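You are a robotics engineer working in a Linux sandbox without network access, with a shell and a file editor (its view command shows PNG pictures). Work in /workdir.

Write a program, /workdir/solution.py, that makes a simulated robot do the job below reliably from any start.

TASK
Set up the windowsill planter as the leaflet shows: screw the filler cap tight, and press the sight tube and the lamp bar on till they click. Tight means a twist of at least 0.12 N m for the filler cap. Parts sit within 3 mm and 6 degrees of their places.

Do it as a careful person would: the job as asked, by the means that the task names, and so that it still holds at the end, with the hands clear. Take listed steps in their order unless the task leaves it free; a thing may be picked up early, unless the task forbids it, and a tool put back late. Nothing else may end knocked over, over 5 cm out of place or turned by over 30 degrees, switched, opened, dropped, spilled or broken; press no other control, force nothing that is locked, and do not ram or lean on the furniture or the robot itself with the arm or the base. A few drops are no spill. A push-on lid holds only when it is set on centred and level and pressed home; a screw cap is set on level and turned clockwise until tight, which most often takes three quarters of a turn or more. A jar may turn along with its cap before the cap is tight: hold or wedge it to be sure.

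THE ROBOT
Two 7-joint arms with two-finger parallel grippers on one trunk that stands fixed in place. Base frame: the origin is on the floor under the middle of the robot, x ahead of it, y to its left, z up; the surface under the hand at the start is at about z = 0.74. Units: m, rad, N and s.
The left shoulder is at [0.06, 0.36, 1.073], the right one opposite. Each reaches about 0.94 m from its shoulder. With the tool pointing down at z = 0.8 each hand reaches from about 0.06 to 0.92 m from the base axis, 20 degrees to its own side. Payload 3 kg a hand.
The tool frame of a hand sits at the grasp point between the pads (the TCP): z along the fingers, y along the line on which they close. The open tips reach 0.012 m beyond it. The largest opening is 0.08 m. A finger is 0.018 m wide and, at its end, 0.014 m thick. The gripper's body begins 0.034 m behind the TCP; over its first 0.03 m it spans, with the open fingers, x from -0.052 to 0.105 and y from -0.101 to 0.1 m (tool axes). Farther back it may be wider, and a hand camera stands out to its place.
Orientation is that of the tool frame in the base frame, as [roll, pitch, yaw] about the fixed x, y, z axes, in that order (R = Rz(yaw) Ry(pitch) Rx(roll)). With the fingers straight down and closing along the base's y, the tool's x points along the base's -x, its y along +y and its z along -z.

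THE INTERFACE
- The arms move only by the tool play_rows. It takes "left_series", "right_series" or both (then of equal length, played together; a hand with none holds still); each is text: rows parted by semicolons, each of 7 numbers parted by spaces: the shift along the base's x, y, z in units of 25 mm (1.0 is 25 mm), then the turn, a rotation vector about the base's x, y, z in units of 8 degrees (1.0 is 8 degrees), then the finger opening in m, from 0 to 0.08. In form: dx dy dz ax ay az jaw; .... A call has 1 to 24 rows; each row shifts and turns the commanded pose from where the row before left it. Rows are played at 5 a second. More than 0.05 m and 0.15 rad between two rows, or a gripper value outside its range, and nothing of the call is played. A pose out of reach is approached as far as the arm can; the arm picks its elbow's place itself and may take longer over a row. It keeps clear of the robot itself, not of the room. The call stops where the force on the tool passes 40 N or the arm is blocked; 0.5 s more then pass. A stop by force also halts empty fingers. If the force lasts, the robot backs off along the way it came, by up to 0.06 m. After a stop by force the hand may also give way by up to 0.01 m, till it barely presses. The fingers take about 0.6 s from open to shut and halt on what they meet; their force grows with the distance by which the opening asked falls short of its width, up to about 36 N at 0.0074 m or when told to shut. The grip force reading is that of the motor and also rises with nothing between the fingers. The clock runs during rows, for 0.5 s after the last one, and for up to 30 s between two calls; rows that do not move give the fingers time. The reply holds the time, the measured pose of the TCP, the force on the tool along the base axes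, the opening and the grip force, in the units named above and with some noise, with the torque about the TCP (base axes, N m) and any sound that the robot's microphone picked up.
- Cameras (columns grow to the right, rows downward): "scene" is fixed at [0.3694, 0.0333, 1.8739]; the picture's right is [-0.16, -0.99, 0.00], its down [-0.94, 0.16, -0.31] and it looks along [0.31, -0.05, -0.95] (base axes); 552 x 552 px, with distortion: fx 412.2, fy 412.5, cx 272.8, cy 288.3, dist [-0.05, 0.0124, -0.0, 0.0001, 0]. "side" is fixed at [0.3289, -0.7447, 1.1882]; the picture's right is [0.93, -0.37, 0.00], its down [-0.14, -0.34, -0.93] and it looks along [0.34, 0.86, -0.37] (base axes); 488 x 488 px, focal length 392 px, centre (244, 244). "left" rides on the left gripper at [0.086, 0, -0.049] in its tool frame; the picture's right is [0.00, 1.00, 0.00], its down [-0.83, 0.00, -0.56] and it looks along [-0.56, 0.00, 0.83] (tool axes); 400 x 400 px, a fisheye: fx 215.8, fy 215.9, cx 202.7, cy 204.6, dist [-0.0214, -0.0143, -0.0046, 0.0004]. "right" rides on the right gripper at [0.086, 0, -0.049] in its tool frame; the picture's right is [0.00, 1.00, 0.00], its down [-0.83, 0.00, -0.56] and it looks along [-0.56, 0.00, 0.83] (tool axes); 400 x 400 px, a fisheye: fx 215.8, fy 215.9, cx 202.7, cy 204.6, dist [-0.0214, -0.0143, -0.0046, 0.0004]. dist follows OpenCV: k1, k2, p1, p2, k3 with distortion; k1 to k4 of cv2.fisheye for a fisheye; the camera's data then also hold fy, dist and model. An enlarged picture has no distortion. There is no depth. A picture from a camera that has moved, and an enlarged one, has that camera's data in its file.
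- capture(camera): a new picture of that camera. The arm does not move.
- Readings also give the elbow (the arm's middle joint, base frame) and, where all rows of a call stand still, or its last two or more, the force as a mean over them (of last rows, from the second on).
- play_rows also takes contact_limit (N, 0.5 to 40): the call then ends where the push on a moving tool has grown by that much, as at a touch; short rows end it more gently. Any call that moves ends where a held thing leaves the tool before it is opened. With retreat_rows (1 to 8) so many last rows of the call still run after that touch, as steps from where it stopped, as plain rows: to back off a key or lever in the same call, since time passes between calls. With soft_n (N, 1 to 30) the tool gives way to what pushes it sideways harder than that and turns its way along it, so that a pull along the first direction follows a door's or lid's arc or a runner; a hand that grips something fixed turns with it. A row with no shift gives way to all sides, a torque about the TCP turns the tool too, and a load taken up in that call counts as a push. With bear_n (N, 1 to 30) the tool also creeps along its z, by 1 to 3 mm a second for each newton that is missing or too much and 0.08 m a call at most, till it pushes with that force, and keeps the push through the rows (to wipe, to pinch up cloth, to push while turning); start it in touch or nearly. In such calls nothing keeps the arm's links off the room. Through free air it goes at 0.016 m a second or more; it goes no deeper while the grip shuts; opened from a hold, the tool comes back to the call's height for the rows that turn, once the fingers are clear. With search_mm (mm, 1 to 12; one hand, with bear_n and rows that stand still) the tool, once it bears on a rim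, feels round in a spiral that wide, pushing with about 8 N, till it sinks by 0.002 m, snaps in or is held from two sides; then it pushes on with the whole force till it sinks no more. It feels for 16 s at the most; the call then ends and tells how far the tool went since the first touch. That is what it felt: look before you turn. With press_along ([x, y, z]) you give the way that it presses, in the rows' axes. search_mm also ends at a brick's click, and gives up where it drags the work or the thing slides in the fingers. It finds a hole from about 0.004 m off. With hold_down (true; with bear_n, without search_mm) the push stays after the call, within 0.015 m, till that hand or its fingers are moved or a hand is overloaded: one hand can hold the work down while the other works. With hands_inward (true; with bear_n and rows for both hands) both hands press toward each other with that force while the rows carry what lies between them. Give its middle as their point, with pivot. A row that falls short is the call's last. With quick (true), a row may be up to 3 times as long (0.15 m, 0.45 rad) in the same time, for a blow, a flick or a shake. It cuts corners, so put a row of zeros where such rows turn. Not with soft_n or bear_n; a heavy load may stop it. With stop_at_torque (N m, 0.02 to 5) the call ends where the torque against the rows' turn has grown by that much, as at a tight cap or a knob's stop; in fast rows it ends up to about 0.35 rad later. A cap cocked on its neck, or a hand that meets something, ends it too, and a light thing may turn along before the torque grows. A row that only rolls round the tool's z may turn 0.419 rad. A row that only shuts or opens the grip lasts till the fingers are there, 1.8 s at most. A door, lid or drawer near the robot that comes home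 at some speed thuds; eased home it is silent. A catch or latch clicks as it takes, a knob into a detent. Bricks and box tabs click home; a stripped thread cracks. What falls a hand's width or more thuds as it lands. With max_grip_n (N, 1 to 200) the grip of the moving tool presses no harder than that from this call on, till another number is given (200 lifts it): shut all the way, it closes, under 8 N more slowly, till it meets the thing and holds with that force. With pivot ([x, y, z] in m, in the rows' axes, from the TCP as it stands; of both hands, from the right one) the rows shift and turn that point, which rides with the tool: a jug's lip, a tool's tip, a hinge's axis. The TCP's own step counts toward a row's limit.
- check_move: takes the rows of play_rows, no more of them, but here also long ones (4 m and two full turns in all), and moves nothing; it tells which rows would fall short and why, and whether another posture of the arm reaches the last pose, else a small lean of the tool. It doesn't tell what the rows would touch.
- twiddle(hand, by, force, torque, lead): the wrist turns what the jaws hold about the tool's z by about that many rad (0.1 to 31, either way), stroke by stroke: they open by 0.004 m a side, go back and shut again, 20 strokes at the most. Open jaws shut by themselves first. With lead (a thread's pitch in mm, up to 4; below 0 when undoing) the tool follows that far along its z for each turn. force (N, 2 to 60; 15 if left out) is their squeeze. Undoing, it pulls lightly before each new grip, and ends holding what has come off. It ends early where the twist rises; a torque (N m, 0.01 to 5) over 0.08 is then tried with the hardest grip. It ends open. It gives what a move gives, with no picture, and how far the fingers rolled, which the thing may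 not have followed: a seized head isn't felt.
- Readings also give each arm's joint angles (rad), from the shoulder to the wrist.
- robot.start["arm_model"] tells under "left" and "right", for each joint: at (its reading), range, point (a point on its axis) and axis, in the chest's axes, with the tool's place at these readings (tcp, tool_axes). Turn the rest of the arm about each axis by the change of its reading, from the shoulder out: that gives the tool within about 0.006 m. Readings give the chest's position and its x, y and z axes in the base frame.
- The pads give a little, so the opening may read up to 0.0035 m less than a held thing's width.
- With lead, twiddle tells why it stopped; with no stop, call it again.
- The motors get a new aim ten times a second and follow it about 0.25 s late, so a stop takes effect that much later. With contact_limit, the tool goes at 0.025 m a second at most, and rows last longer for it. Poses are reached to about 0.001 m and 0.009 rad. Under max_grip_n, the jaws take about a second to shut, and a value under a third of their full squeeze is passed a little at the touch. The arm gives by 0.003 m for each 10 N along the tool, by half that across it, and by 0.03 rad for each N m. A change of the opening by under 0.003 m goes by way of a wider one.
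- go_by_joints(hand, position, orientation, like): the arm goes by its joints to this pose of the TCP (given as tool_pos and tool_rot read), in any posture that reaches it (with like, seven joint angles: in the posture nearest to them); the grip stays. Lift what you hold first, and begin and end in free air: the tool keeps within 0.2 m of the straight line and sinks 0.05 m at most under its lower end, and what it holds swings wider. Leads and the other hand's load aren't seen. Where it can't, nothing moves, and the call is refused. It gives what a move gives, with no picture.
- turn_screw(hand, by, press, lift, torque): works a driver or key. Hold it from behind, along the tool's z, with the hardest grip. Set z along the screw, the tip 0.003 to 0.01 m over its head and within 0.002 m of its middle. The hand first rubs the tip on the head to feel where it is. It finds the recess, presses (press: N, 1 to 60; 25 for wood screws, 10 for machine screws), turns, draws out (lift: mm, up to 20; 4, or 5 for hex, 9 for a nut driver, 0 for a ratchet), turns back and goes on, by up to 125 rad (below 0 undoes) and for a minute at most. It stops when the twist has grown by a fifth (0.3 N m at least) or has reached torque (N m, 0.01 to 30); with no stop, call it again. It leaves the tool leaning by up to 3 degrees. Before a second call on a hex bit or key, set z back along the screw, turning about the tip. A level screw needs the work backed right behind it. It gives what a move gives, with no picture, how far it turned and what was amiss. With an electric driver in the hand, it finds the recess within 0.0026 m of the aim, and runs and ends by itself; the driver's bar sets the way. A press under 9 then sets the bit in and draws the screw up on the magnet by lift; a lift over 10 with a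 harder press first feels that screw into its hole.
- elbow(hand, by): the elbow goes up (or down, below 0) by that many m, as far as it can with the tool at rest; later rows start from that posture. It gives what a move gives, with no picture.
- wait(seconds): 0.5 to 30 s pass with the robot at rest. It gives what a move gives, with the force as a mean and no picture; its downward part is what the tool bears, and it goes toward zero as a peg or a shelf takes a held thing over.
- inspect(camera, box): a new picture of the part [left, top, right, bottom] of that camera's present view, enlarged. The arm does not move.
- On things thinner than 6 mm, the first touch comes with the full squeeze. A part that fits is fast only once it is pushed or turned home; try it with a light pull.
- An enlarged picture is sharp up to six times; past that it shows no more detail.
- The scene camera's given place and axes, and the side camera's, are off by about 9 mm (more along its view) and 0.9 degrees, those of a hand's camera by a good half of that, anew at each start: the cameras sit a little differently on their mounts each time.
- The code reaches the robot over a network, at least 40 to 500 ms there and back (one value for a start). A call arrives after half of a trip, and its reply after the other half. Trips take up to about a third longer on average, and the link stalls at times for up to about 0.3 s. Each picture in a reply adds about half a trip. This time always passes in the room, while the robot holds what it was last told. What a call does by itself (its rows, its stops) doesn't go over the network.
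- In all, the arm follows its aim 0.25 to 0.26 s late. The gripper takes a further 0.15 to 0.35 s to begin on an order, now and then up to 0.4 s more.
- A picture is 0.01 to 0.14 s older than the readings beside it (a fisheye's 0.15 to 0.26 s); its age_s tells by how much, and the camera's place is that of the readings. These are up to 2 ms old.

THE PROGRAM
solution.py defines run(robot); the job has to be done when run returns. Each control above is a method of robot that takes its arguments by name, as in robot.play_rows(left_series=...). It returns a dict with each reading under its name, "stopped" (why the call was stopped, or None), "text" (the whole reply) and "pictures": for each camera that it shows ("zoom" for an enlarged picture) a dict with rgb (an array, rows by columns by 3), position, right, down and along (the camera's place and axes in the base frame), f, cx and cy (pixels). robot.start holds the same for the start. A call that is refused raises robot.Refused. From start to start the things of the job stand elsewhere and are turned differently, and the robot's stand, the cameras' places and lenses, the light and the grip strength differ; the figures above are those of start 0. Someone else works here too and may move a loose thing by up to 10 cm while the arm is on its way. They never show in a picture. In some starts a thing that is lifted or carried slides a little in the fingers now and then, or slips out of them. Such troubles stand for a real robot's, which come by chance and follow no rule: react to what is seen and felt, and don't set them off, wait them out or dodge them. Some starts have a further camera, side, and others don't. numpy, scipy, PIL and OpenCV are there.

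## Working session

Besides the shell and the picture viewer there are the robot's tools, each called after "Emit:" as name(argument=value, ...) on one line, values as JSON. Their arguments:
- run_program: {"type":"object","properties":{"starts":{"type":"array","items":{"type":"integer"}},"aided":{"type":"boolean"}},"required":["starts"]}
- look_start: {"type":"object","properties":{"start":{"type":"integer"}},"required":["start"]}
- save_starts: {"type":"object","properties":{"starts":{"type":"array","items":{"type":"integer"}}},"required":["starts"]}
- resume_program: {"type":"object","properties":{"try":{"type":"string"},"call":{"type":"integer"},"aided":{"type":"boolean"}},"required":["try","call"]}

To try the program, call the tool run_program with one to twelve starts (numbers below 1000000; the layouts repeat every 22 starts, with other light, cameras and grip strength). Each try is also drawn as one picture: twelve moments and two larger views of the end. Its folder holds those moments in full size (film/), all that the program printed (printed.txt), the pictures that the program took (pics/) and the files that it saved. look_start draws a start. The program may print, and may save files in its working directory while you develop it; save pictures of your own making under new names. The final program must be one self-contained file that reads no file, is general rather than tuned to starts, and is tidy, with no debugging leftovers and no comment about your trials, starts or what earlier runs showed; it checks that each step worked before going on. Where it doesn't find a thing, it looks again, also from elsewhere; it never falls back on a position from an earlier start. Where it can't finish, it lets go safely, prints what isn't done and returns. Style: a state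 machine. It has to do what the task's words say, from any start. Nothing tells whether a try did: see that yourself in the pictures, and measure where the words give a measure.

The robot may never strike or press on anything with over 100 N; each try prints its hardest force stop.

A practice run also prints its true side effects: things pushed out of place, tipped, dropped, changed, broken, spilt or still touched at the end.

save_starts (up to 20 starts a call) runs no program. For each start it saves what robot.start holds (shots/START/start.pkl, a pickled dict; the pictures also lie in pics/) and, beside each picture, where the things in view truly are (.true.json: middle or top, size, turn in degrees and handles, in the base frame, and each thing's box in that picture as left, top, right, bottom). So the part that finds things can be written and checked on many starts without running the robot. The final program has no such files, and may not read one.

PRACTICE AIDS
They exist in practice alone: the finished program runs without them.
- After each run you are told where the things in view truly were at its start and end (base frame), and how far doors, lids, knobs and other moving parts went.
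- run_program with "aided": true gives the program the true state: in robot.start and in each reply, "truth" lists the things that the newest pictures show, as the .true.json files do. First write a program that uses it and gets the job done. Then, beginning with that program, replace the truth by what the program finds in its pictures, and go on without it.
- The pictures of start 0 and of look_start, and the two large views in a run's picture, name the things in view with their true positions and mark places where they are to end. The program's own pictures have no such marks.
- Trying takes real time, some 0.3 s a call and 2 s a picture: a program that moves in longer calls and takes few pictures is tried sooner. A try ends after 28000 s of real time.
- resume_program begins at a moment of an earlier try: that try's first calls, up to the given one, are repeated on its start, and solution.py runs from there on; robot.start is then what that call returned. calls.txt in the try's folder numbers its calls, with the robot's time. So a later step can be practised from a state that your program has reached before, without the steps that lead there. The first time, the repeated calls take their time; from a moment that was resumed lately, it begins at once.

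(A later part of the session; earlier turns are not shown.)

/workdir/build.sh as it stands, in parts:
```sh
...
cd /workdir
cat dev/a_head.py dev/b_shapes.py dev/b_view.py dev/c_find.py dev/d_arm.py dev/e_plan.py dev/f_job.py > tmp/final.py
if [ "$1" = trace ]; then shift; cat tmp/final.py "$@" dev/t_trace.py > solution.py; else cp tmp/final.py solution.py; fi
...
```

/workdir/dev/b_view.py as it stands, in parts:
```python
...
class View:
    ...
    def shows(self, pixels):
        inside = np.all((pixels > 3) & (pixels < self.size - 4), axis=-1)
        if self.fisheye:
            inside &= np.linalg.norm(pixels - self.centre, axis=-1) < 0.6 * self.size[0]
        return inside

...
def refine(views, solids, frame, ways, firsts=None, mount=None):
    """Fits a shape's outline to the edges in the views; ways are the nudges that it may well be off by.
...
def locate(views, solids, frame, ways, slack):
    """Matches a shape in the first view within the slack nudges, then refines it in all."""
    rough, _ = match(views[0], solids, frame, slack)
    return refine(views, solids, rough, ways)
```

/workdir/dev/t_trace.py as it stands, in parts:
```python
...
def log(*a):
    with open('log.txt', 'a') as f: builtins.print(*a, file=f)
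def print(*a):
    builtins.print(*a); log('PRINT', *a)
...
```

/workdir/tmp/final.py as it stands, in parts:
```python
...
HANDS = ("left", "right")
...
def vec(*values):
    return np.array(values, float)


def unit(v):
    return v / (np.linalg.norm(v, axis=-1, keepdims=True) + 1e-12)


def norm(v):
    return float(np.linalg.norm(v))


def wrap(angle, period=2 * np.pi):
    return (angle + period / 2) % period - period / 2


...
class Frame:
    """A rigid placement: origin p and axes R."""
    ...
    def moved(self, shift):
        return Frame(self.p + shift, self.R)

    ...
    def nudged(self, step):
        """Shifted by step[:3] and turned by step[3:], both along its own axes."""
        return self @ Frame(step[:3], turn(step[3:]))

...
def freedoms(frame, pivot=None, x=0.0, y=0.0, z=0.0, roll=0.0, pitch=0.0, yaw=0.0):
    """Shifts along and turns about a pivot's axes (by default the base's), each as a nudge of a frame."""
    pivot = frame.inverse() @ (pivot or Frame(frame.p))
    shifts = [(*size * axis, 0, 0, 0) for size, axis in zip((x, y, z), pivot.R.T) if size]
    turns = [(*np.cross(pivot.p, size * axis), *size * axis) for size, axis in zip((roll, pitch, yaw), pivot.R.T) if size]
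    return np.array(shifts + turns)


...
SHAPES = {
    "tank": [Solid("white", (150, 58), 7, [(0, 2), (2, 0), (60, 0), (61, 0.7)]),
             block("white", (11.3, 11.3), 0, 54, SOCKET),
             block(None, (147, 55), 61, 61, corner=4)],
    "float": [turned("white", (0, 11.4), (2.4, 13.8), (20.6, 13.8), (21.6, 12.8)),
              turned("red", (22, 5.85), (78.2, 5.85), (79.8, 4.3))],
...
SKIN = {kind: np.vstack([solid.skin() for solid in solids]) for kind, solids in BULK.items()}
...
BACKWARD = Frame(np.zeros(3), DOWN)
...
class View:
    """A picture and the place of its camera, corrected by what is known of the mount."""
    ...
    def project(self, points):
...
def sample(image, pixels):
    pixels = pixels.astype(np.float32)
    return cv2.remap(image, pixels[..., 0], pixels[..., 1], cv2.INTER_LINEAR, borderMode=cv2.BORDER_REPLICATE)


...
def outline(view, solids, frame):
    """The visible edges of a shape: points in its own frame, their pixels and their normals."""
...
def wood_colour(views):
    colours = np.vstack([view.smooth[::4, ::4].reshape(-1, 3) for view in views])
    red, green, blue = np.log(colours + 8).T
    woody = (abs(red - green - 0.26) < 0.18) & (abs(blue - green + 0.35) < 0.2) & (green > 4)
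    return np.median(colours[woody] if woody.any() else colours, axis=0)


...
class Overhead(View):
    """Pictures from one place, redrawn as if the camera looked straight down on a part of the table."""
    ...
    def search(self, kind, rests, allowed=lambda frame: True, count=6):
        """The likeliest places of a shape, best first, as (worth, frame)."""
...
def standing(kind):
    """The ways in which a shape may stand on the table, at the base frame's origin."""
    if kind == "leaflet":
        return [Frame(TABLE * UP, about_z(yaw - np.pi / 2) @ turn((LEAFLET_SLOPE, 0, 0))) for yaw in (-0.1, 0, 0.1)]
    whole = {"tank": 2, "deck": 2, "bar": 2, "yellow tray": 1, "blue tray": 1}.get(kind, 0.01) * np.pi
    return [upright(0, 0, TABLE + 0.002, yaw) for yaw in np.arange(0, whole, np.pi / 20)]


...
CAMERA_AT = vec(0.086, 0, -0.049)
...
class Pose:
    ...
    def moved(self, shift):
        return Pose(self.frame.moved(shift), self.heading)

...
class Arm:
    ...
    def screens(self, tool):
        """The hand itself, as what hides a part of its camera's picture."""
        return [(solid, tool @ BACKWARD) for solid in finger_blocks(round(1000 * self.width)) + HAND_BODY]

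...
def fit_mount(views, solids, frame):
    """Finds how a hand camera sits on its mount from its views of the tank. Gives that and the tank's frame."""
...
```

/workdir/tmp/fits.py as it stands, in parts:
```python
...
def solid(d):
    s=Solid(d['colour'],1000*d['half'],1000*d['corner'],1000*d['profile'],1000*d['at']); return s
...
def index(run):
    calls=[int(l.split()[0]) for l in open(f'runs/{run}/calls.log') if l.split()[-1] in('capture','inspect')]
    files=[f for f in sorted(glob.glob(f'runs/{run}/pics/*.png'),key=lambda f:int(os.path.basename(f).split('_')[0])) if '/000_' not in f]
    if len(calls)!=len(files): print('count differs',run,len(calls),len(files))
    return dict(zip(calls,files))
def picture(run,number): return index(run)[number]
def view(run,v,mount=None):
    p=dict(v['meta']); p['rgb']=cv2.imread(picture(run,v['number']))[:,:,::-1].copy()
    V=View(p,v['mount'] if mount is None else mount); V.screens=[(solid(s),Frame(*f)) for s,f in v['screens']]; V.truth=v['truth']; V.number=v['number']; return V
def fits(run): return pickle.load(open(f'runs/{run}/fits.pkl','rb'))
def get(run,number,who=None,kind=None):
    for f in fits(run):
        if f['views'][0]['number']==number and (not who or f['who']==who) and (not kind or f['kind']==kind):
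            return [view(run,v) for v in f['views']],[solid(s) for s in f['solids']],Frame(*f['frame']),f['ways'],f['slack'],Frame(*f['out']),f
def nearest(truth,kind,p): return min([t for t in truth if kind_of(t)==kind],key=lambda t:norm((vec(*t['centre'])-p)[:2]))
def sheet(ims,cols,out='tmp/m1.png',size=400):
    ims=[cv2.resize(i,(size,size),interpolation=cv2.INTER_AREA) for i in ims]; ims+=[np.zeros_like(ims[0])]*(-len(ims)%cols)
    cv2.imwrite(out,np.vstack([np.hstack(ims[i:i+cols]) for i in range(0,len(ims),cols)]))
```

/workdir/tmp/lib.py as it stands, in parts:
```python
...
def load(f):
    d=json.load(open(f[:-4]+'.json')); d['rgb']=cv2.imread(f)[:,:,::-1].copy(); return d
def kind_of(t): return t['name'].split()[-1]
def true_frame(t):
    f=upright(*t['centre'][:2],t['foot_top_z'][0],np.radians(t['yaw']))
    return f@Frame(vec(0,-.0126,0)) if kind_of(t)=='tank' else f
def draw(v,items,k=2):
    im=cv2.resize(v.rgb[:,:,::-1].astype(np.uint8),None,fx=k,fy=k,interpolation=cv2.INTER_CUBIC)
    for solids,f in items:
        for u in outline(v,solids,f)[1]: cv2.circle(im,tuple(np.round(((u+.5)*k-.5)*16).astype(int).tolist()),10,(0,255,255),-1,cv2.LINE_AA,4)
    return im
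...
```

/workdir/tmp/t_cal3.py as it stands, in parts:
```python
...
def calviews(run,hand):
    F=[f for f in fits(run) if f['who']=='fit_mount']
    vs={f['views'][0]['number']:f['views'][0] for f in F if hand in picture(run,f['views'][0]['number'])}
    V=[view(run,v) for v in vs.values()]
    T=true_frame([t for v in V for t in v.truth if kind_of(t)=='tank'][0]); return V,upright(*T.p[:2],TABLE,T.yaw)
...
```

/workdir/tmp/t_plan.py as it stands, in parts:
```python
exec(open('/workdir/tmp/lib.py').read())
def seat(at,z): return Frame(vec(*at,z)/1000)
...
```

```bash
cd /workdir; python3 - <<'E'
import sys
sys.path.insert(0,'/workdir/tmp'); from ed import *
sub('b_view.py', "< 0.6 * self.size[0]", "< 1.035 * self.focal[0]")
E
cat > tmp/t_cal5.py <<'E'
from t_cal3 import *
def fixed(V,run,hand):
    v=V[0]; tools=[w.screens[0][1]@BACKWARD for w in V]
    d=np.mean([w.given.p-t.out(CAMERA_AT) for w,t in zip(V,tools)],0)
    for w in V: w.given=w.given.moved(-d); w.camera=w.given
if __name__=='__main__':
  for s,hand in ((51,'right'),(60,'left'),(61,'left'),(55,'left')):
    V,T=calviews(f'024_start{s}',hand); S=SHAPES['tank'][::2]; fixed(V,0,0)
    frame=T; slack=.03
    fs = [(v, *locate([v], S, frame, freedoms(frame, None, 0.01, 0.01, 0.01, 0.02, 0.02, 0.05), freedoms(frame, x=slack, y=slack, z=slack / 2, yaw=2 * slack))) for v in V]
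    print(s,hand,'sup',np.array([f[2] for f in fs]))
    for out in [()]+[(i,) for i in range(7)]:
        t=time.time(); mount=np.zeros(6)
        clear,firsts=zip(*[(v,f) for i,(v,f,su) in enumerate(fs) if i not in out])
        f,su=refine(clear,S,frame,freedoms(frame,x=.02,y=.02,yaw=.05),firsts,mount)
        f,su2=refine(V,S,f,freedoms(frame,x=.02,y=.02,yaw=.05),None,mount)
        print('  ',out,1000*mount,'%.2f %.2f'%(su,su2),1000*(f.p-T.p)[:2],np.array([refine([w],S,f,1e-6*np.eye(6))[1] for w in V]),'%.1f'%(time.time()-t))
E
cd tmp; timeout 550 python3 t_cal5.py
```

```text
51 right sup [0.92 0.87 0.97 0.88 0.93 0.7  0.58]
   () [ -4.79   3.02  -2.89  15.99   7.55 -10.69] 0.76 0.74 [-0.82  1.69] [0.95 0.88 0.84 0.76 0.33 0.76 0.51] 0.9
   (0,) [ -4.78   3.03  -2.9   16.01   7.51 -10.69] 0.73 0.74 [-0.82  1.69] [0.95 0.88 0.84 0.76 0.33 0.76 0.51] 0.7
   (1,) [ -4.84   3.07  -2.9   16.15   7.68 -10.81] 0.70 0.74 [-0.83  1.68] [0.95 0.89 0.84 0.76 0.33 0.76 0.51] 0.9
   (2,) [-1.79  2.8  -3.05 15.74 -1.18 -8.12] 0.77 0.75 [-0.89  1.75] [0.94 0.93 0.54 0.76 0.76 0.69 0.55] 1.1
   (3,) [ -4.88   3.05  -2.88  16.08   7.89 -10.9 ] 0.75 0.74 [-0.82  1.68] [0.95 0.87 0.84 0.75 0.32 0.76 0.51] 1.2
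   (4,) [ -4.89   3.09  -2.88  16.2    7.91 -11.01] 0.78 0.74 [-0.83  1.68] [0.95 0.87 0.84 0.76 0.32 0.76 0.52] 1.2
   (5,) [-1.81  2.8  -3.05 15.73 -1.13 -8.03] 0.77 0.76 [-0.89  1.75] [0.95 0.93 0.55 0.76 0.75 0.69 0.55] 1.2
   (6,) [ -4.76   3.04  -2.91  16.04   7.43 -10.68] 0.82 0.74 [-0.82  1.69] [0.95 0.88 0.84 0.75 0.33 0.76 0.51] 1.3
60 left sup [0.89 0.98 0.79 0.91 1.   0.92 0.9 ]
   () [ 6.86 -6.19  2.14 -0.37  4.99 -1.63] 0.79 0.79 [ 1.67 -1.12] [0.96 0.78 0.87 0.82 0.8  0.6  0.76] 1.3
   (0,) [ 6.85 -6.17  2.13 -0.29  5.01 -1.59] 0.77 0.79 [ 1.67 -1.11] [0.96 0.78 0.87 0.82 0.79 0.6  0.76] 1.3
   (1,) [ 6.6  -3.54 -0.95  9.7   7.75  0.47] 0.66 0.73 [1.32 0.89] [0.9  0.86 0.52 0.91 0.68 0.54 0.7 ] 1.2
   (2,) [ 6.86 -6.15  2.12 -0.24  4.94 -1.56] 0.76 0.79 [ 1.67 -1.11] [0.95 0.79 0.87 0.82 0.78 0.6  0.75] 1.3
   (3,) [ 6.85 -6.21  2.17 -0.4   5.04 -1.67] 0.79 0.80 [ 1.67 -1.11] [0.95 0.78 0.88 0.84 0.81 0.6  0.76] 1.2
   (4,) [ 6.59 -3.56 -0.91  9.65  7.84  0.49] 0.75 0.74 [1.33 0.86] [0.9  0.87 0.52 0.91 0.69 0.53 0.69] 1.2
   (5,) [ 6.85 -6.22  2.17 -0.46  5.06 -1.67] 0.80 0.80 [ 1.68 -1.12] [0.96 0.78 0.87 0.82 0.81 0.59 0.76] 1.3
   (6,) [ 6.84 -6.21  2.17 -0.42  5.05 -1.68] 0.80 0.80 [ 1.67 -1.11] [0.96 0.78 0.88 0.82 0.81 0.59 0.76] 1.4
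count differs 024_start61 198 199
61 left sup [0.99 0.97 1.   0.87 0.99 0.9  0.9 ]
   () [ 1.45 -0.16 -1.29  9.58 -8.23  1.89] 0.89 0.89 [0.31 0.33] [0.96 0.79 1.   0.83 0.92 0.94 0.89] 1.3
   (0,) [ 1.45 -0.17 -1.29  9.54 -8.22  1.94] 0.88 0.89 [0.31 0.33] [0.96 0.78 1.   0.81 0.91 0.94 0.89] 1.5
   (1,) [ 1.44 -0.18 -1.29  9.52 -8.22  1.94] 0.91 0.89 [0.31 0.33] [0.95 0.79 1.   0.82 0.92 0.94 0.88] 1.7
   (2,) [-0.28  5.98 -3.02 23.38 -4.32  9.66] 0.80 0.76 [1.83 0.34] [0.99 0.97 0.48 0.94 0.71 0.62 0.5 ] 1.3
   (3,) [ 1.45 -0.17 -1.28  9.52 -8.26  1.96] 0.91 0.89 [0.31 0.32] [0.95 0.79 1.   0.82 0.91 0.94 0.89] 1.4
   (4,) [-0.29  5.98 -3.01 23.39 -4.37  9.68] 0.77 0.76 [1.83 0.33] [0.99 0.97 0.49 0.93 0.71 0.61 0.5 ] 1.4
   (5,) [ 1.44 -0.17 -1.29  9.54 -8.22  1.9 ] 0.90 0.89 [0.31 0.32] [0.96 0.78 1.   0.82 0.91 0.94 0.89] 1.2
   (6,) [-0.29  5.96 -3.03 23.35 -4.25  9.69] 0.83 0.76 [1.82 0.35] [0.99 0.97 0.48 0.94 0.71 0.62 0.51] 1.3
55 left sup [0.97 0.96 0.77 0.93 1.   0.74 0.89]
   () [  7.98  -1.09  17.7   -4.01   5.67 -14.34] 0.77 0.83 [-0.18 -0.55] [0.83 0.72 0.72 0.74 0.82 0.95 0.98] 1.3
   (0,) [  7.23   3.67  15.25   8.09  10.37 -11.86] 0.72 0.77 [1.37 0.74] [0.94 0.87 0.45 0.81 0.69 0.76 0.69] 1.3
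   (1,) [  7.23   3.67  15.24   8.07  10.39 -11.87] 0.69 0.77 [1.38 0.73] [0.95 0.87 0.45 0.81 0.69 0.77 0.7 ] 1.2
   (2,) [  7.98  -1.09  17.71  -4.02   5.62 -14.28] 0.84 0.83 [-0.18 -0.56] [0.84 0.72 0.72 0.73 0.82 0.95 0.98] 1.3
   (3,) [  7.97  -1.09  17.71  -4.02   5.65 -14.25] 0.90 0.83 [-0.18 -0.56] [0.83 0.72 0.73 0.73 0.82 0.95 0.98] 1.2
   (4,) [  7.98  -1.09  17.71  -4.04   5.65 -14.32] 0.78 0.83 [-0.18 -0.56] [0.84 0.72 0.73 0.73 0.82 0.95 0.98] 1.4
   (5,) [  7.98  -1.08  17.71  -4.01   5.64 -14.27] 0.81 0.83 [-0.18 -0.56] [0.84 0.72 0.73 0.73 0.8  0.95 0.98] 1.4
   (6,) [  9.58   3.13  13.73   7.     5.48 -16.1 ] 0.77 0.73 [1.59 1.99] [0.82 0.92 0.3  0.84 0.68 0.86 0.6 ] 1.2
```

```bash
cd /workdir; cat > tmp/t_cal6.py <<'E'
from t_cal5 import *
def tinted(v,white):
    w=copy.copy(v); w.fields={}
    w.rgb,w.smooth=((3*(im-(im@white)[...,None]*white)+60).astype(np.float32) for im in (v.rgb,v.smooth)); return w
def delta(V): return np.mean([w.given.p-(w.screens[0][1]@BACKWARD).out(CAMERA_AT) for w in V],0)
def later(run,hand,d):
    out=[]
    for f in fits(run):
        if f['who']=='pick' and f['support']>.6 and f['kind'] in('pot','dome','cap','tube','float','seedling'):
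            L=[l for l in open(f'runs/{run}/calls.log') if l.startswith('%d '%(f['views'][0]['number']-1))][0]
            if L.split()[5]!=hand[0]: continue
            vs=[view(run,v) for v in f['views']]
            for v in vs: v.given=v.given.moved(-d)
            t=nearest(vs[0].truth,f['kind'],f['out'][0]); out.append((vs,f['kind'],true_frame(t)))
    return out[:8]
def quality(cases,mount):
    E=[]
    for vs,kind,T in cases:
        for v in vs: v.camera=v.given.nudged(mount)
        f,su=locate(vs,SHAPES[kind],T,freedoms(T,x=.01,y=.01,z=.01),freedoms(T,x=.005,y=.005)); E.append(1000*(f.p-T.p))
    E=np.array(E); return 'xy %.1f z %.1f+-%.1f'%(np.sqrt(np.mean(E[:,:2]**2)*2),E[:,2].mean(),E[:,2].std()) if len(E) else ''
if __name__=='__main__':
  for s,hand in ((51,'right'),(60,'left'),(55,'left'),(55,'right'),(44,'left'),(49,'right'),(53,'right'),(59,'right'),(65,'right'),(59,'left')):
    run=f'024_start{s}'; V,T=calviews(run,hand); d=delta(V); fixed(V,0,0); S=SHAPES['tank']; cases=later(run,hand,d)
    def show(name,m,f):
        for v in V: v.camera=v.given.nudged(m)
        print('  %-8s'%name,(1000*m).round(1),'sup %.2f'%refine(V,S,f,1e-6*np.eye(6))[1],(1000*(f.p-T.p)[:2]).round(1),quality(cases,m))
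    print(s,hand,len(cases)); m,f=fit_mount(V,S,T); show('plain',m,f)
    for v in V: v.camera=v.given
    white=unit(np.median(sample(V[0].smooth,V[0].project(T.out(SKIN['tank']*(.7,.5,1)))[None])[0],0))
    W=[tinted(v,white) for v in V]; m,f=fit_mount(W,S[:1],T); show('tinted',m,f)
    f,_=refine(V,S,f,freedoms(f,x=.02,y=.02,yaw=.05),None,m); show('both',m,f)
E
cd tmp; timeout 550 python3 t_cal6.py
```

```text
51 right 3
  plain    [  2.2  -0.6  -3.7   9.3 -11.3  -2.3] sup 0.75 [-1.4  0.5] xy 1.9 z 3.5+-0.9
  tinted   [-0.1 -3.6 -0.   0.6 -5.2 -3.4] sup 0.86 [-0.6 -1. ] xy 0.8 z -0.5+-0.3
  both     [-1.3 -1.9  0.6  4.3 -0.7 -6.3] sup 0.76 [-1.2 -1.1] xy 0.7 z 0.2+-0.2
60 left 5
  plain    [ 7.6 -9.8  2.  -5.1  4.5 -5.5] sup 0.85 [-0.3 -0.2] xy 0.7 z -0.7+-0.5
  tinted   [  7.5 -10.5   0.9  -6.3   4.7  -5.8] sup 0.87 [-0.3  0.5] xy 1.2 z -0.2+-0.5
  both     [ 7.6 -9.8  2.  -5.1  4.5 -5.5] sup 0.84 [-0.3 -0.2] xy 0.7 z -0.7+-0.5
55 left 8
  plain    [  8.   -1.1  17.7  -3.9   5.6 -14.2] sup 0.83 [-0.2 -0.5] xy 0.5 z -0.6+-0.3
  tinted   [  8.4  -2.   16.4  -5.5   4.3 -14.4] sup 0.84 [0.1 0.5] xy 1.0 z 0.2+-0.5
  both     [  8.   -1.1  17.7  -3.9   5.5 -14.2] sup 0.83 [-0.2 -0.5] xy 0.5 z -0.6+-0.3
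55 right 4
  plain    [ 1.9  1.7 -3.9  0.3 -8.4  4.6] sup 0.90 [ 0.1 -0.5] xy 0.3 z 0.0+-0.1
  tinted   [ 2.2  1.4 -4.2 -0.3 -9.   3.2] sup 0.93 [ 0.3 -0.4] xy 0.5 z 0.1+-0.2
  both     [ 1.9  1.7 -3.9  0.3 -8.4  4.6] sup 0.90 [ 0.1 -0.5] xy 0.3 z 0.0+-0.1
44 left 8
  plain    [-1.6  0.6 -0.8  3.5  5.9  1.4] sup 0.79 [-1.4 -0.4] xy 0.8 z -0.8+-0.4
  tinted   [-1.3 -0.  -2.   2.4  5.6  2. ] sup 0.80 [-0.9  0.5] xy 1.6 z 0.0+-0.8
  both     [-1.7  0.6 -0.8  3.5  5.9  1.4] sup 0.79 [-1.4 -0.4] xy 0.9 z -0.8+-0.6
49 right 6
  plain    [-2.1  5.4 -8.   5.3 -0.8 -5. ] sup 0.90 [-0.6 -0.2] xy 0.4 z 0.1+-0.3
  tinted   [-2.1  4.6 -8.5  3.6 -1.2 -2.3] sup 0.89 [-0.4  0.3] xy 0.6 z 0.1+-0.3
  both     [-2.1  5.4 -8.   5.3 -0.8 -5. ] sup 0.90 [-0.6 -0.2] xy 0.4 z 0.1+-0.3
53 right 5
  plain    [ 4.6  1.9  7.  -1.8  7.3  0.5] sup 0.92 [-0.5 -0.9] xy 0.3 z 0.1+-0.5
  tinted   [ 4.8  1.8  6.7 -1.9  7.3 -2.5] sup 0.93 [-0.2 -0.6] xy 0.4 z 0.3+-0.5
  both     [ 4.6  1.9  7.  -1.8  7.3  0.5] sup 0.92 [-0.5 -0.9] xy 0.3 z 0.1+-0.5
59 right 6
  plain    [  2.1  -1.5 -13.3  10.5   1.1  -8.8] sup 0.89 [-0.9 -1. ] xy 0.6 z 0.5+-0.4
  tinted   [  2.2  -2.3 -13.5   7.7  -0.   -4.6] sup 0.90 [-0.4 -0.6] xy 0.7 z 0.3+-0.4
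  both     [  2.1  -1.5 -13.3  10.5   1.1  -8.8] sup 0.89 [-0.9 -1. ] xy 0.6 z 0.5+-0.4
65 right 6
  plain    [ 0.5  4.   3.4 -3.3 -4.8 -5.1] sup 0.92 [-0.9 -0.1] xy 0.8 z -0.4+-0.3
  tinted   [ 0.1  3.3  3.8 -5.6 -3.7 -1.5] sup 0.90 [-0.6  0.2] xy 0.7 z -1.1+-0.4
  both     [ 0.5  4.   3.4 -3.3 -4.8 -5.1] sup 0.93 [-0.9 -0.1] xy 0.8 z -0.4+-0.3
59 left 6
  plain    [ 4.2  1.7 -7.9  3.5 -1.7  2. ] sup 0.90 [-0.1 -0.7] xy 0.6 z -0.4+-0.3
  tinted   [ 4.4  1.1 -8.4  0.6 -2.5  2.8] sup 0.90 [ 0.2 -0.5] xy 0.6 z -0.1+-0.4
  both     [ 4.2  1.7 -7.9  3.5 -1.7  1.9] sup 0.90 [-0.1 -0.7] xy 0.6 z -0.4+-0.3
```

```bash
cd /workdir; cat > tmp/t_cal7.py <<'E'
from t_cal6 import *
M={}
for s in (44,48,49,51,53,55,59,60,64,65):
  for hand in HANDS:
    run=f'024_start{s}'; V,T=calviews(run,hand); d=delta(V); fixed(V,0,0); S=SHAPES['tank']
    white=unit(np.median(sample(V[0].smooth,V[0].project(T.out(SKIN['tank']*(.7,.5,1)))[None])[0],0))
    W=[tinted(v,white) for v in V]; m,f=fit_mount(W,S[:1],T); m0=m.copy()
    f,su=refine(V+W,S,f,freedoms(f,x=.02,y=.02,yaw=.05),None,m)
    for v in V: v.camera=v.given.nudged(m)
    print(s,hand[0],(1000*m0).round(1),(1000*m).round(1),'sup %.2f'%refine(V,S,f,1e-6*np.eye(6))[1],(1000*(f.p-T.p)[:2]).round(1),quality(later(run,hand,d),m),white/white[1])
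    M[s,hand[0]]=(m,d,white)
pickle.dump(M,open('tmp/mounts24.pkl','wb'))
E
cd tmp; timeout 570 python3 t_cal7.py
```

```text
44 l [-1.3 -0.  -2.   2.4  5.6  2. ] [-1.4  0.6 -1.2  3.6  5.4  1.3] sup 0.83 [-1.1 -0.1] xy 1.1 z -0.4+-0.7 [1.04 1.   0.89]
44 r [  0.8   0.4  -4.5 -15.6  -4.    1.6] [  0.2   1.   -4.2 -13.9  -2.    1.3] sup 0.90 [-1.  -0.3] xy 0.6 z -0.7+-0.0 [1.07 1.   0.88]
48 l [ 2.3 -5.5 -2.4  4.6 -2.9 -3.4] [ 2.2 -4.9 -2.2  6.8 -2.2 -2.7] sup 0.96 [0.1 0.6] xy 0.5 z -0.4+-0.0 [1.   1.   0.92]
48 r [ 0.7 -3.3 -0.2  2.3 -9.4 -8.4] [ 0.8 -2.5 -0.2  3.7 -9.5 -8. ] sup 0.91 [0.4 0.7]  [1.07 1.   0.89]
49 l [ 4.8  3.3 -2.2  3.   0.2  7.9] [ 4.4  3.7 -2.   3.8  1.7  7.2] sup 0.83 [-0.7 -0.1] xy 1.0 z -0.5+-0.3 [1.01 1.   0.93]
49 r [-2.1  4.6 -8.5  3.6 -1.2 -2.3] [-2.1  5.4 -8.2  5.3 -1.  -4.4] sup 0.91 [-0.6 -0.1] xy 0.4 z 0.3+-0.3 [1.06 1.   0.91]
51 l [-1.   3.  -1.3  2.  -6.3 -1.9] [-0.4  3.4 -0.9  4.5 -6.8 -1. ] sup 0.91 [-1.  -0.9] xy 1.0 z -0.3+-0.6 [1.03 1.   0.9 ]
51 r [-0.1 -3.6 -0.   0.6 -5.2 -3.4] [-0.2 -2.9  0.3  1.8 -4.6 -3.6] sup 0.85 [-0.9 -0.8] xy 0.5 z -0.1+-0.1 [1.05 1.   0.9 ]
53 l [ 2.   1.6 -7.3  5.3  3.4  4.6] [ 2.7  1.9 -6.9  5.5  1.6  2.2] sup 0.85 [-0.7 -0.7] xy 0.5 z -0.2+-0.3 [1.06 1.   0.88]
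53 r [ 4.8  1.8  6.7 -1.9  7.3 -2.5] [ 4.6  1.9  6.9 -1.7  7.5 -0.3] sup 0.93 [-0.4 -0.7] xy 0.3 z 0.2+-0.5 [1.06 1.   0.89]
55 l [  8.4  -2.   16.4  -5.5   4.3 -14.4] [  8.6  -1.3  17.   -4.4   4.  -14.6] sup 0.88 [ 0.1 -0. ] xy 0.6 z 0.0+-0.4 [1.02 1.   0.91]
55 r [ 2.2  1.4 -4.2 -0.3 -9.   3.2] [ 1.9  1.7 -4.   0.4 -8.1  3.7] sup 0.92 [ 0.2 -0.4] xy 0.3 z 0.1+-0.2 [1.04 1.   0.94]
59 l [ 4.4  1.1 -8.4  0.6 -2.5  2.8] [ 4.1  1.2 -8.3  1.4 -1.3  2.4] sup 0.92 [-0.  -0.6] xy 0.6 z -0.2+-0.4 [0.98 1.   0.96]
59 r [  2.2  -2.3 -13.5   7.7  -0.   -4.6] [  2.3  -1.8 -13.5   9.4  -0.1  -6.1] sup 0.92 [-0.6 -0.8] xy 0.6 z 0.6+-0.4 [1.01 1.   0.92]
60 l [  7.5 -10.5   0.9  -6.3   4.7  -5.8] [ 7.5 -9.9  1.3 -5.3  4.7 -5.4] sup 0.86 [-0.2  0.2] xy 0.8 z -0.2+-0.5 [1.03 1.   0.9 ]
60 r [ 1.1 -6.5  1.4 -4.8  1.8 -4.6] [ 0.9 -6.1  1.5 -3.7  2.1 -3.6] sup 0.94 [ 0.1 -0.2]  [0.98 1.   0.94]
64 l [ 4.2 -3.4 -9.3 -9.9 -0.6  0.4] [ 4.1 -2.9 -8.6 -8.9 -0.9  0. ] sup 0.88 [0.1 0.2] xy 1.3 z 0.2+-0.6 [1.   1.   0.94]
64 r [-0.5  1.8 -0.5  4.7  7.  -2.9] [-1.1  2.2 -0.4  5.5  8.7 -2.9] sup 0.90 [ 0.1 -0.1]  [1.04 1.   0.92]
65 l [-3.7  3.9  2.9 -6.5 -5.9 -9.5] [-4.1  3.8  2.8 -7.  -4.4 -9.9] sup 0.90 [-0.5 -0.4] xy 0.6 z -0.2+-0.4 [1.06 1.   0.92]
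65 r [ 0.1  3.3  3.8 -5.6 -3.7 -1.5] [ 0.4  3.8  3.5 -4.1 -4.7 -3.7] sup 0.93 [-0.8  0. ] xy 0.7 z -0.6+-0.4 [1.01 1.   0.94]
```

```bash
cd /workdir; cat > tmp/t_mt.py <<'E'
from t_cal6 import *
M=pickle.load(open('tmp/mounts24.pkl','rb'))
def hand_of(run,n):
    for l in open(f'runs/{run}/calls.log'):
        if l.startswith('%d '%(n-1)): return l.split()[5]
def recal(run,f):
    m,d,white=M[int(run.split('start')[1]),hand_of(run,f['views'][0]['number'])]; vs=[view(run,v) for v in f['views']]
    for v in vs: v.given=v.given.moved(-d); v.camera=v.given.nudged(m)
    return vs,white
if __name__=='__main__':
  R={}
  for s in (44,49,51,53,55,59,60,65):
    run=f'024_start{s}'; n=0
    for f in fits(run):
        if f['who']!='measure_tank' or len(f['views'])>1 or f['support']<.3: continue
        vs,white=recal(run,f); S=[solid(x) for x in f['solids']]; T=true_frame([t for t in vs[0].truth if kind_of(t)=='tank'][0]); g=Frame(*f['frame'])
        row=[]
        for name,views in (('plain',vs),('tint',[tinted(vs[0],white)]),('both',[tinted(vs[0],white)]+vs)):
            o,su=locate(views,S,g,f['ways'],f['slack']); yaw=wrap(o.yaw-T.yaw,np.pi)
            e=1000*(o.p-T.p); R.setdefault(name,[]).append((*e,1000*.124*yaw,su)); row.append('%s %.2f'%(np.array([*e,124*yaw]).round(1),su))
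        if max(np.abs(R[k][-1][:2]).max() for k in R)>2 or min(R[k][-1][4] for k in R)<.6: print(s,vs[0].number,len(outline(vs[0],S,g)[0]),*row)
  for k,v in R.items(): v=np.array(v); print(k,len(v),'rms',np.sqrt((v**2).mean(0)),'sup',np.percentile(v[:,4],[0,5,50]))
E
cd tmp; timeout 570 python3 t_mt.py
```

```text
44 55 108 [-1.1  0.1  0.5  0.6] 0.90 [-1.1  2.7  0.6  0.3] 0.65 [-1.2  2.9  0.6  0.3] 0.64
44 539 33 [ 1.1  2.2 -0.8  0.7] 1.00 [ 1.1  1.4 -0.8  0.8] 0.94 [ 1.1  1.9 -0.8  0.7] 0.97
49 501 42 [ 0.3 -1.4 -1.  -0.2] 0.89 [ 4.3  3.3 -0.8 -0.2] 0.87 [ 5.1  4.1 -0.9 -0.1] 0.85
51 56 107 [-2.6  2.   0.3 -1.3] 0.70 [-2.5  1.7  0.4 -1.5] 0.52 [-2.6  1.9  0.5 -1.4] 0.58
51 111 133 [-3.4 -3.1  3.2 -1.1] 0.83 [-3.3 -3.1  3.3 -1. ] 0.81 [-3.4 -3.2  3.4 -1.1] 0.82
51 121 120 [-0.9 -0.4  0.1 -1. ] 0.79 [-2.6 -1.2  0.  -3.7] 0.73 [-2.5 -1.4  0.2 -3.6] 0.72
53 58 114 [-0.4 -0.7  0.3 -0.6] 0.92 [-0.5  1.8  0.3 -0.7] 0.64 [-0.5  2.   0.5 -0.7] 0.66
53 90 129 [-0.9 -0.8  0.5 -0.5] 0.95 [-2.8 -1.5  2.9 -0.4] 0.75 [-0.9 -0.7  0.5 -0.5] 0.84
55 59 127 [0.4 0.3 0.6 0.1] 0.93 [ 0.4  2.8  0.9 -0. ] 0.66 [0.4 2.9 0.9 0. ] 0.69
55 89 117 [-0.5  0.3  0.8  0.1] 0.87 [-8.   0.9 -0.   1.2] 0.61 [-8.   0.7  0.4  1.3] 0.66
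59 446 51 [-0.4  2.  -0.5 -1.4] 0.96 [ 0.   2.1 -0.8 -1.4] 0.92 [-0.2  2.  -0.5 -1.5] 0.96
60 60 83 [ 0.3  4.   0.5 -0.3] 0.82 [ 0.5  3.2  0.8 -0.3] 0.67 [ 0.4  4.   0.6 -0.3] 0.73
60 104 64 [ 0.4  1.  -3.  -0.3] 0.79 [-1.2  1.2 -0.2 -0.8] 0.84 [-2.7  0.6 -0.7 -0.3] 0.81
65 86 67 [-1.1  0.3  0.3 -0.7] 0.89 [-1.   1.9 -0.8 -1.4] 0.98 [-1.1  2.1 -1.1 -1.3] 0.95
65 516 32 [ 2.3  1.2 -2.6 -1. ] 0.91 [-0.5  0.4 -1.2 -1. ] 0.94 [-0.3  0.6 -1.4 -1. ] 0.84
plain 121 rms [0.99 1.04 1.25 0.69 0.89] sup [0.66 0.72 0.92]
tint 121 rms [1.26 1.03 1.07 0.76 0.87] sup [0.52 0.67 0.89]
both 121 rms [1.3  1.11 1.1  0.84 0.88] sup [0.58 0.69 0.89]
```

```bash
cd /workdir; cat > tmp/show.py <<'E'
from fits import *
# show.py start:number[:who[:kind]] ...   (run prefix from RUN)
ims=[]
for a in sys.argv[1:]:
    s,n,*rest=a.split(':'); run=os.environ.get('RUN','024')+'_start'+s
    g=get(run,int(n),*rest)
    if not g or (rest and rest[0]=='raw'): ims.append(cv2.imread(picture(run,int(n)))); continue
    vs,S,frame,ways,slack,out,f=g
    ims.append(cv2.resize(draw(vs[0],[(S,out)],2),(800,800)))
sheet(ims,min(len(ims),4),size=int(os.environ.get('SIZE',420)))
E
cd tmp; timeout 200 python3 show.py 64:235 64:233:refresh:tube 53:448:see_held 53:459:see_held 53:641 65:568 48:88 44:511
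```

```text
Traceback (most recent call last):
  File "/workdir/tmp/show.py", line 7, in <module>
    if not g or (rest and rest[0]=='raw'): ims.append(cv2.imread(picture(run,int(n)))); continue
                                                                 ~~~~~~~^^^^^^^^^^^^
  File "/workdir/tmp/fits.py", line 10, in picture
    def picture(run,number): return index(run)[number]
                                    ~~~~~~~~~~^^^^^^^^
KeyError: 568
```

View /workdir/tmp/m1.png

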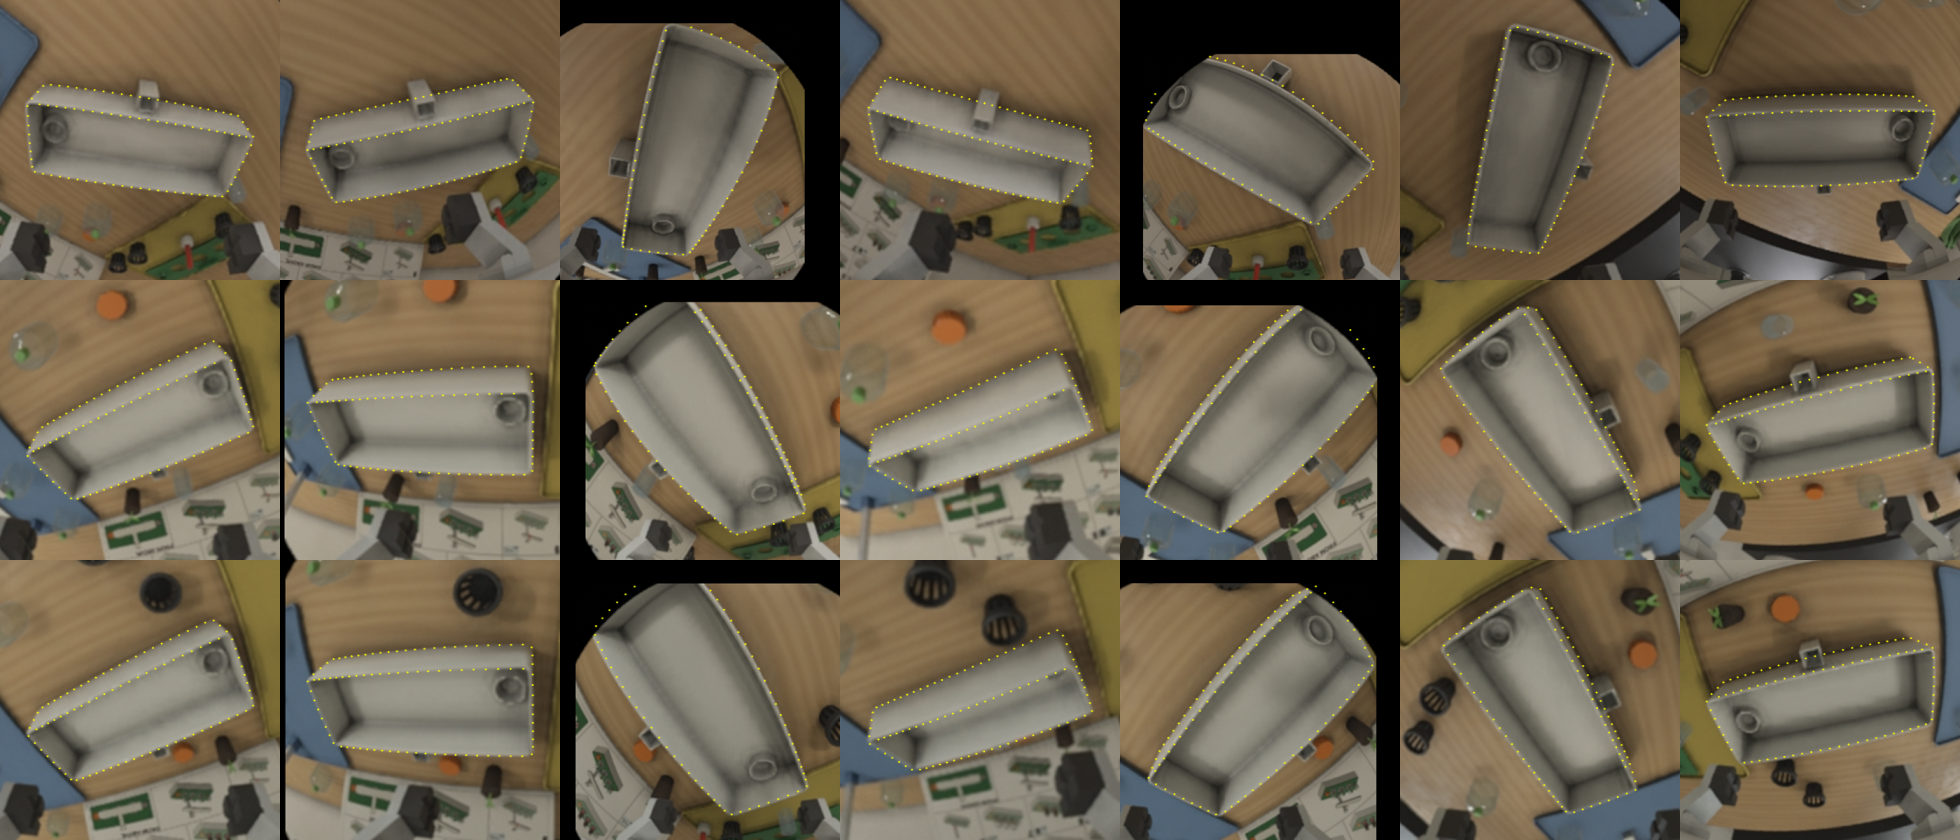

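```bash
cd /workdir/tmp; grep -A2 "align t=940" ../runs/024_start65/log.txt | cut -c1-130;  timeout 200 python3 show.py 64:235 64:233:refresh:tube 53:448:see_held 53:459:see_held 53:641 65:569 48:88 44:511 && echo ok
```

```text
align t=940 #566 cpu 80 bar
   fit measure_tank tank     #[569] sup 0.00 n[0] moved [0. 0. 0.] err [1.3 0.2 0.5] tilt 0.0/0 yaw -0.2
  EXC Trouble('the tank is not where it was') ['align:1404', 'measure_tank:1187']
ok
```

View /workdir/tmp/m1.png

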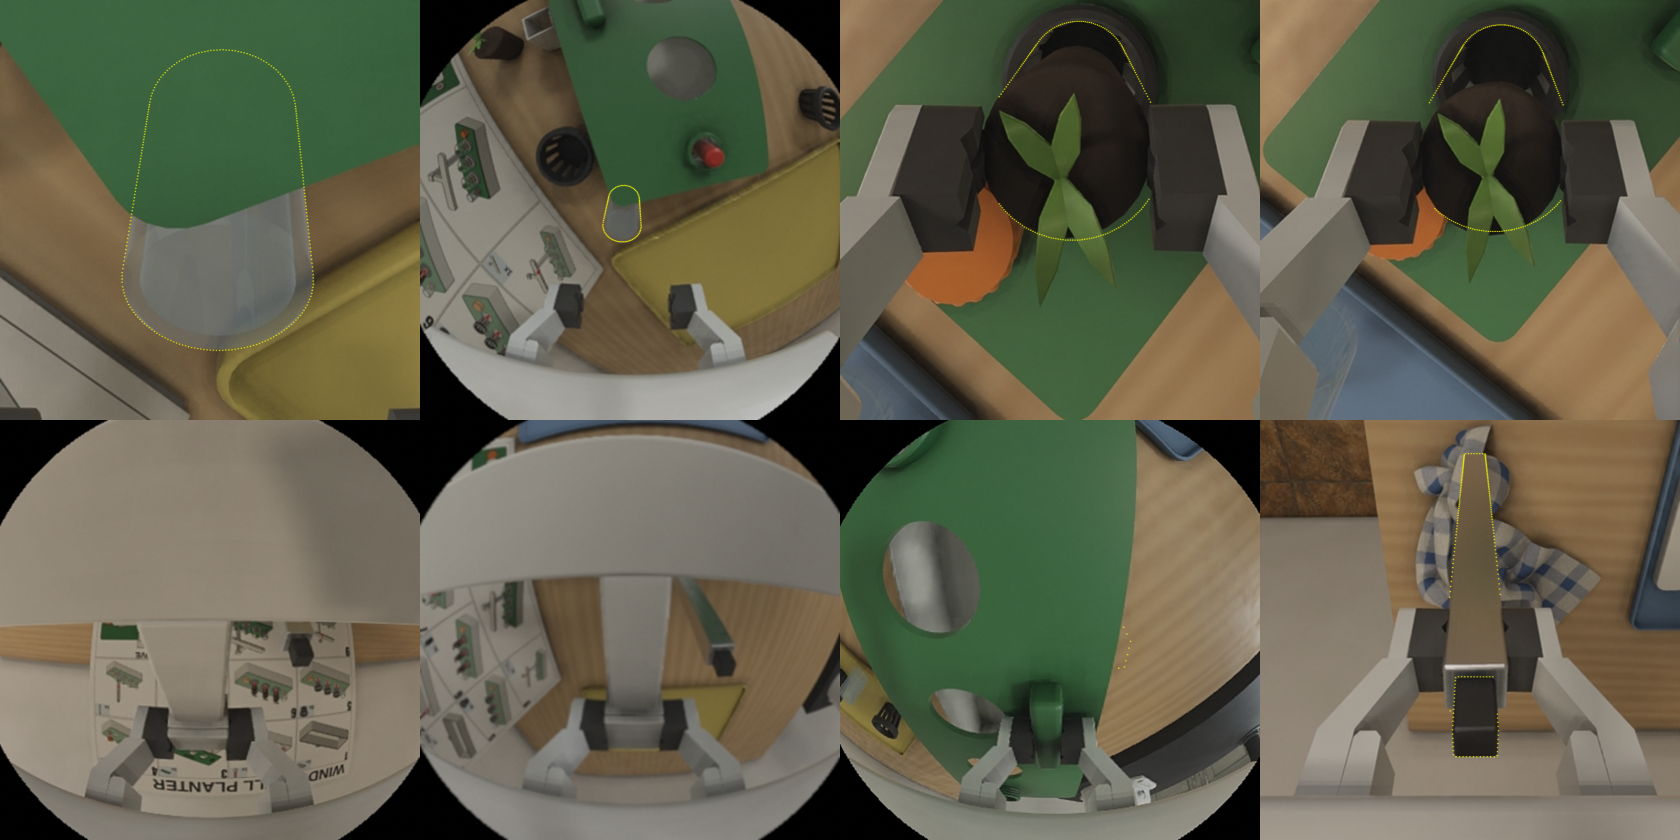

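```bash
cd /workdir; cat > tmp/t_post.py <<'E'
from fits import *
import re
def survey_views(run,k=0):
    fs=sorted(index(run).items()); i=[j for j,(n,f) in enumerate(fs) if 'scene' in f][k]
    return [View(load(f)) for n,f in fs[i:i+7]]
def overhead(run,k=0,drift=np.zeros(3)):
    V=survey_views(run,k)
    for v in V: v.camera=v.camera.moved(drift)
    return Overhead(V,wood_colour(V[1:4]),(0.24,-0.62),(1.15,0.78))
def drift_of(run):
    l=[l for l in open(f'runs/{run}/log.txt') if 'drift' in l][0]; return vec(*map(float,re.search(r'drift \[([^\]]*)\]',l).group(1).split()))/1000
def first_truth(run):
    out={}
    for f in fits(run)[:45]:
        for t in f['views'][0]['truth']: out.setdefault((t['name'],tuple(np.round(t['centre'][:2],2))),t)
    return list(out.values())
if __name__=='__main__':
  ims=[]
  for s in (44,48,49,51,53,55,58,59,60,61,64,65):
    run=f'024_start{s}'; O=overhead(run,0,drift_of(run)); T=[true_frame(t) for t in first_truth(run) if kind_of(t)=='post'][0]
    c=O.search('post',standing('post'),lambda f:norm((f.p-T.p)[:2])<.15,5)
    print(s,' '.join('%.2f%s'%(w,(1000*(f.p-T.p))[:2].round()) for w,f in c))
    px=O.project(T.out((0,0,.1))).astype(int); im=draw(O,[(SHAPES['post'],c[0][1])],3); ims.append(cv2.getRectSubPix(im,(450,450),(3.*px[0],3.*px[1])))
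    if s==44: cv2.imwrite('tmp/m2.png',O.rgb[:,:,::-1])
  sheet(ims,4,size=400)
E
cd tmp; timeout 500 python3 t_post.py
```

```text
44 1.42[ 4. -3.] 0.75[-64. -97.]
48 1.33[ 1. -5.] 0.79[ 32. 101.] 0.72[ -26. -137.] 0.65[ 24. -95.] 0.56[  -0. -132.]
49 1.34[3. 6.] 0.53[ -52. -127.]
51 1.37[-10.   4.] 0.95[-21. -36.] 0.76[-115.  -96.] 0.74[ -13. -106.] 0.70[-59. -95.]
53 1.38[-0. -9.] 0.75[  -2. -112.] 0.58[ -40. -128.] 0.32[ -21. -118.] 0.30[-117.   72.]
55 1.27[-1. -8.] 1.12[  3. -54.] 0.89[   6. -119.] 0.78[-103. -111.] 0.76[-38. -72.]
58 1.43[-6. -5.] 0.08[103.  -4.] 0.05[104.  -0.] -0.01[106.  -0.] -0.01[107.  -0.]
59 1.23[1. 5.] 0.97[34.  2.] 0.63[ 10. -11.]
60 1.40[3. 1.] 1.40[3. 2.] 1.40[3. 2.] 0.75[  24. -102.] 0.70[  -4. -148.]
count differs 024_start61 198 199
61 1.47[ 7. -4.] 0.62[-55. -97.]
64 1.30[ 1. -0.] 1.29[ 1. -0.] 0.66[-60.  82.] 0.59[-62.  61.] 0.56[-78.  59.]
65 1.35[-9.  7.] 0.58[  18. -105.] 0.54[  18. -111.] 0.37[-85.  22.][ WARN:0@1.397] global loadsave.cpp:1063 imwrite_ Unsupported depth image for selected encoder is fallbacked to CV_8U.
```

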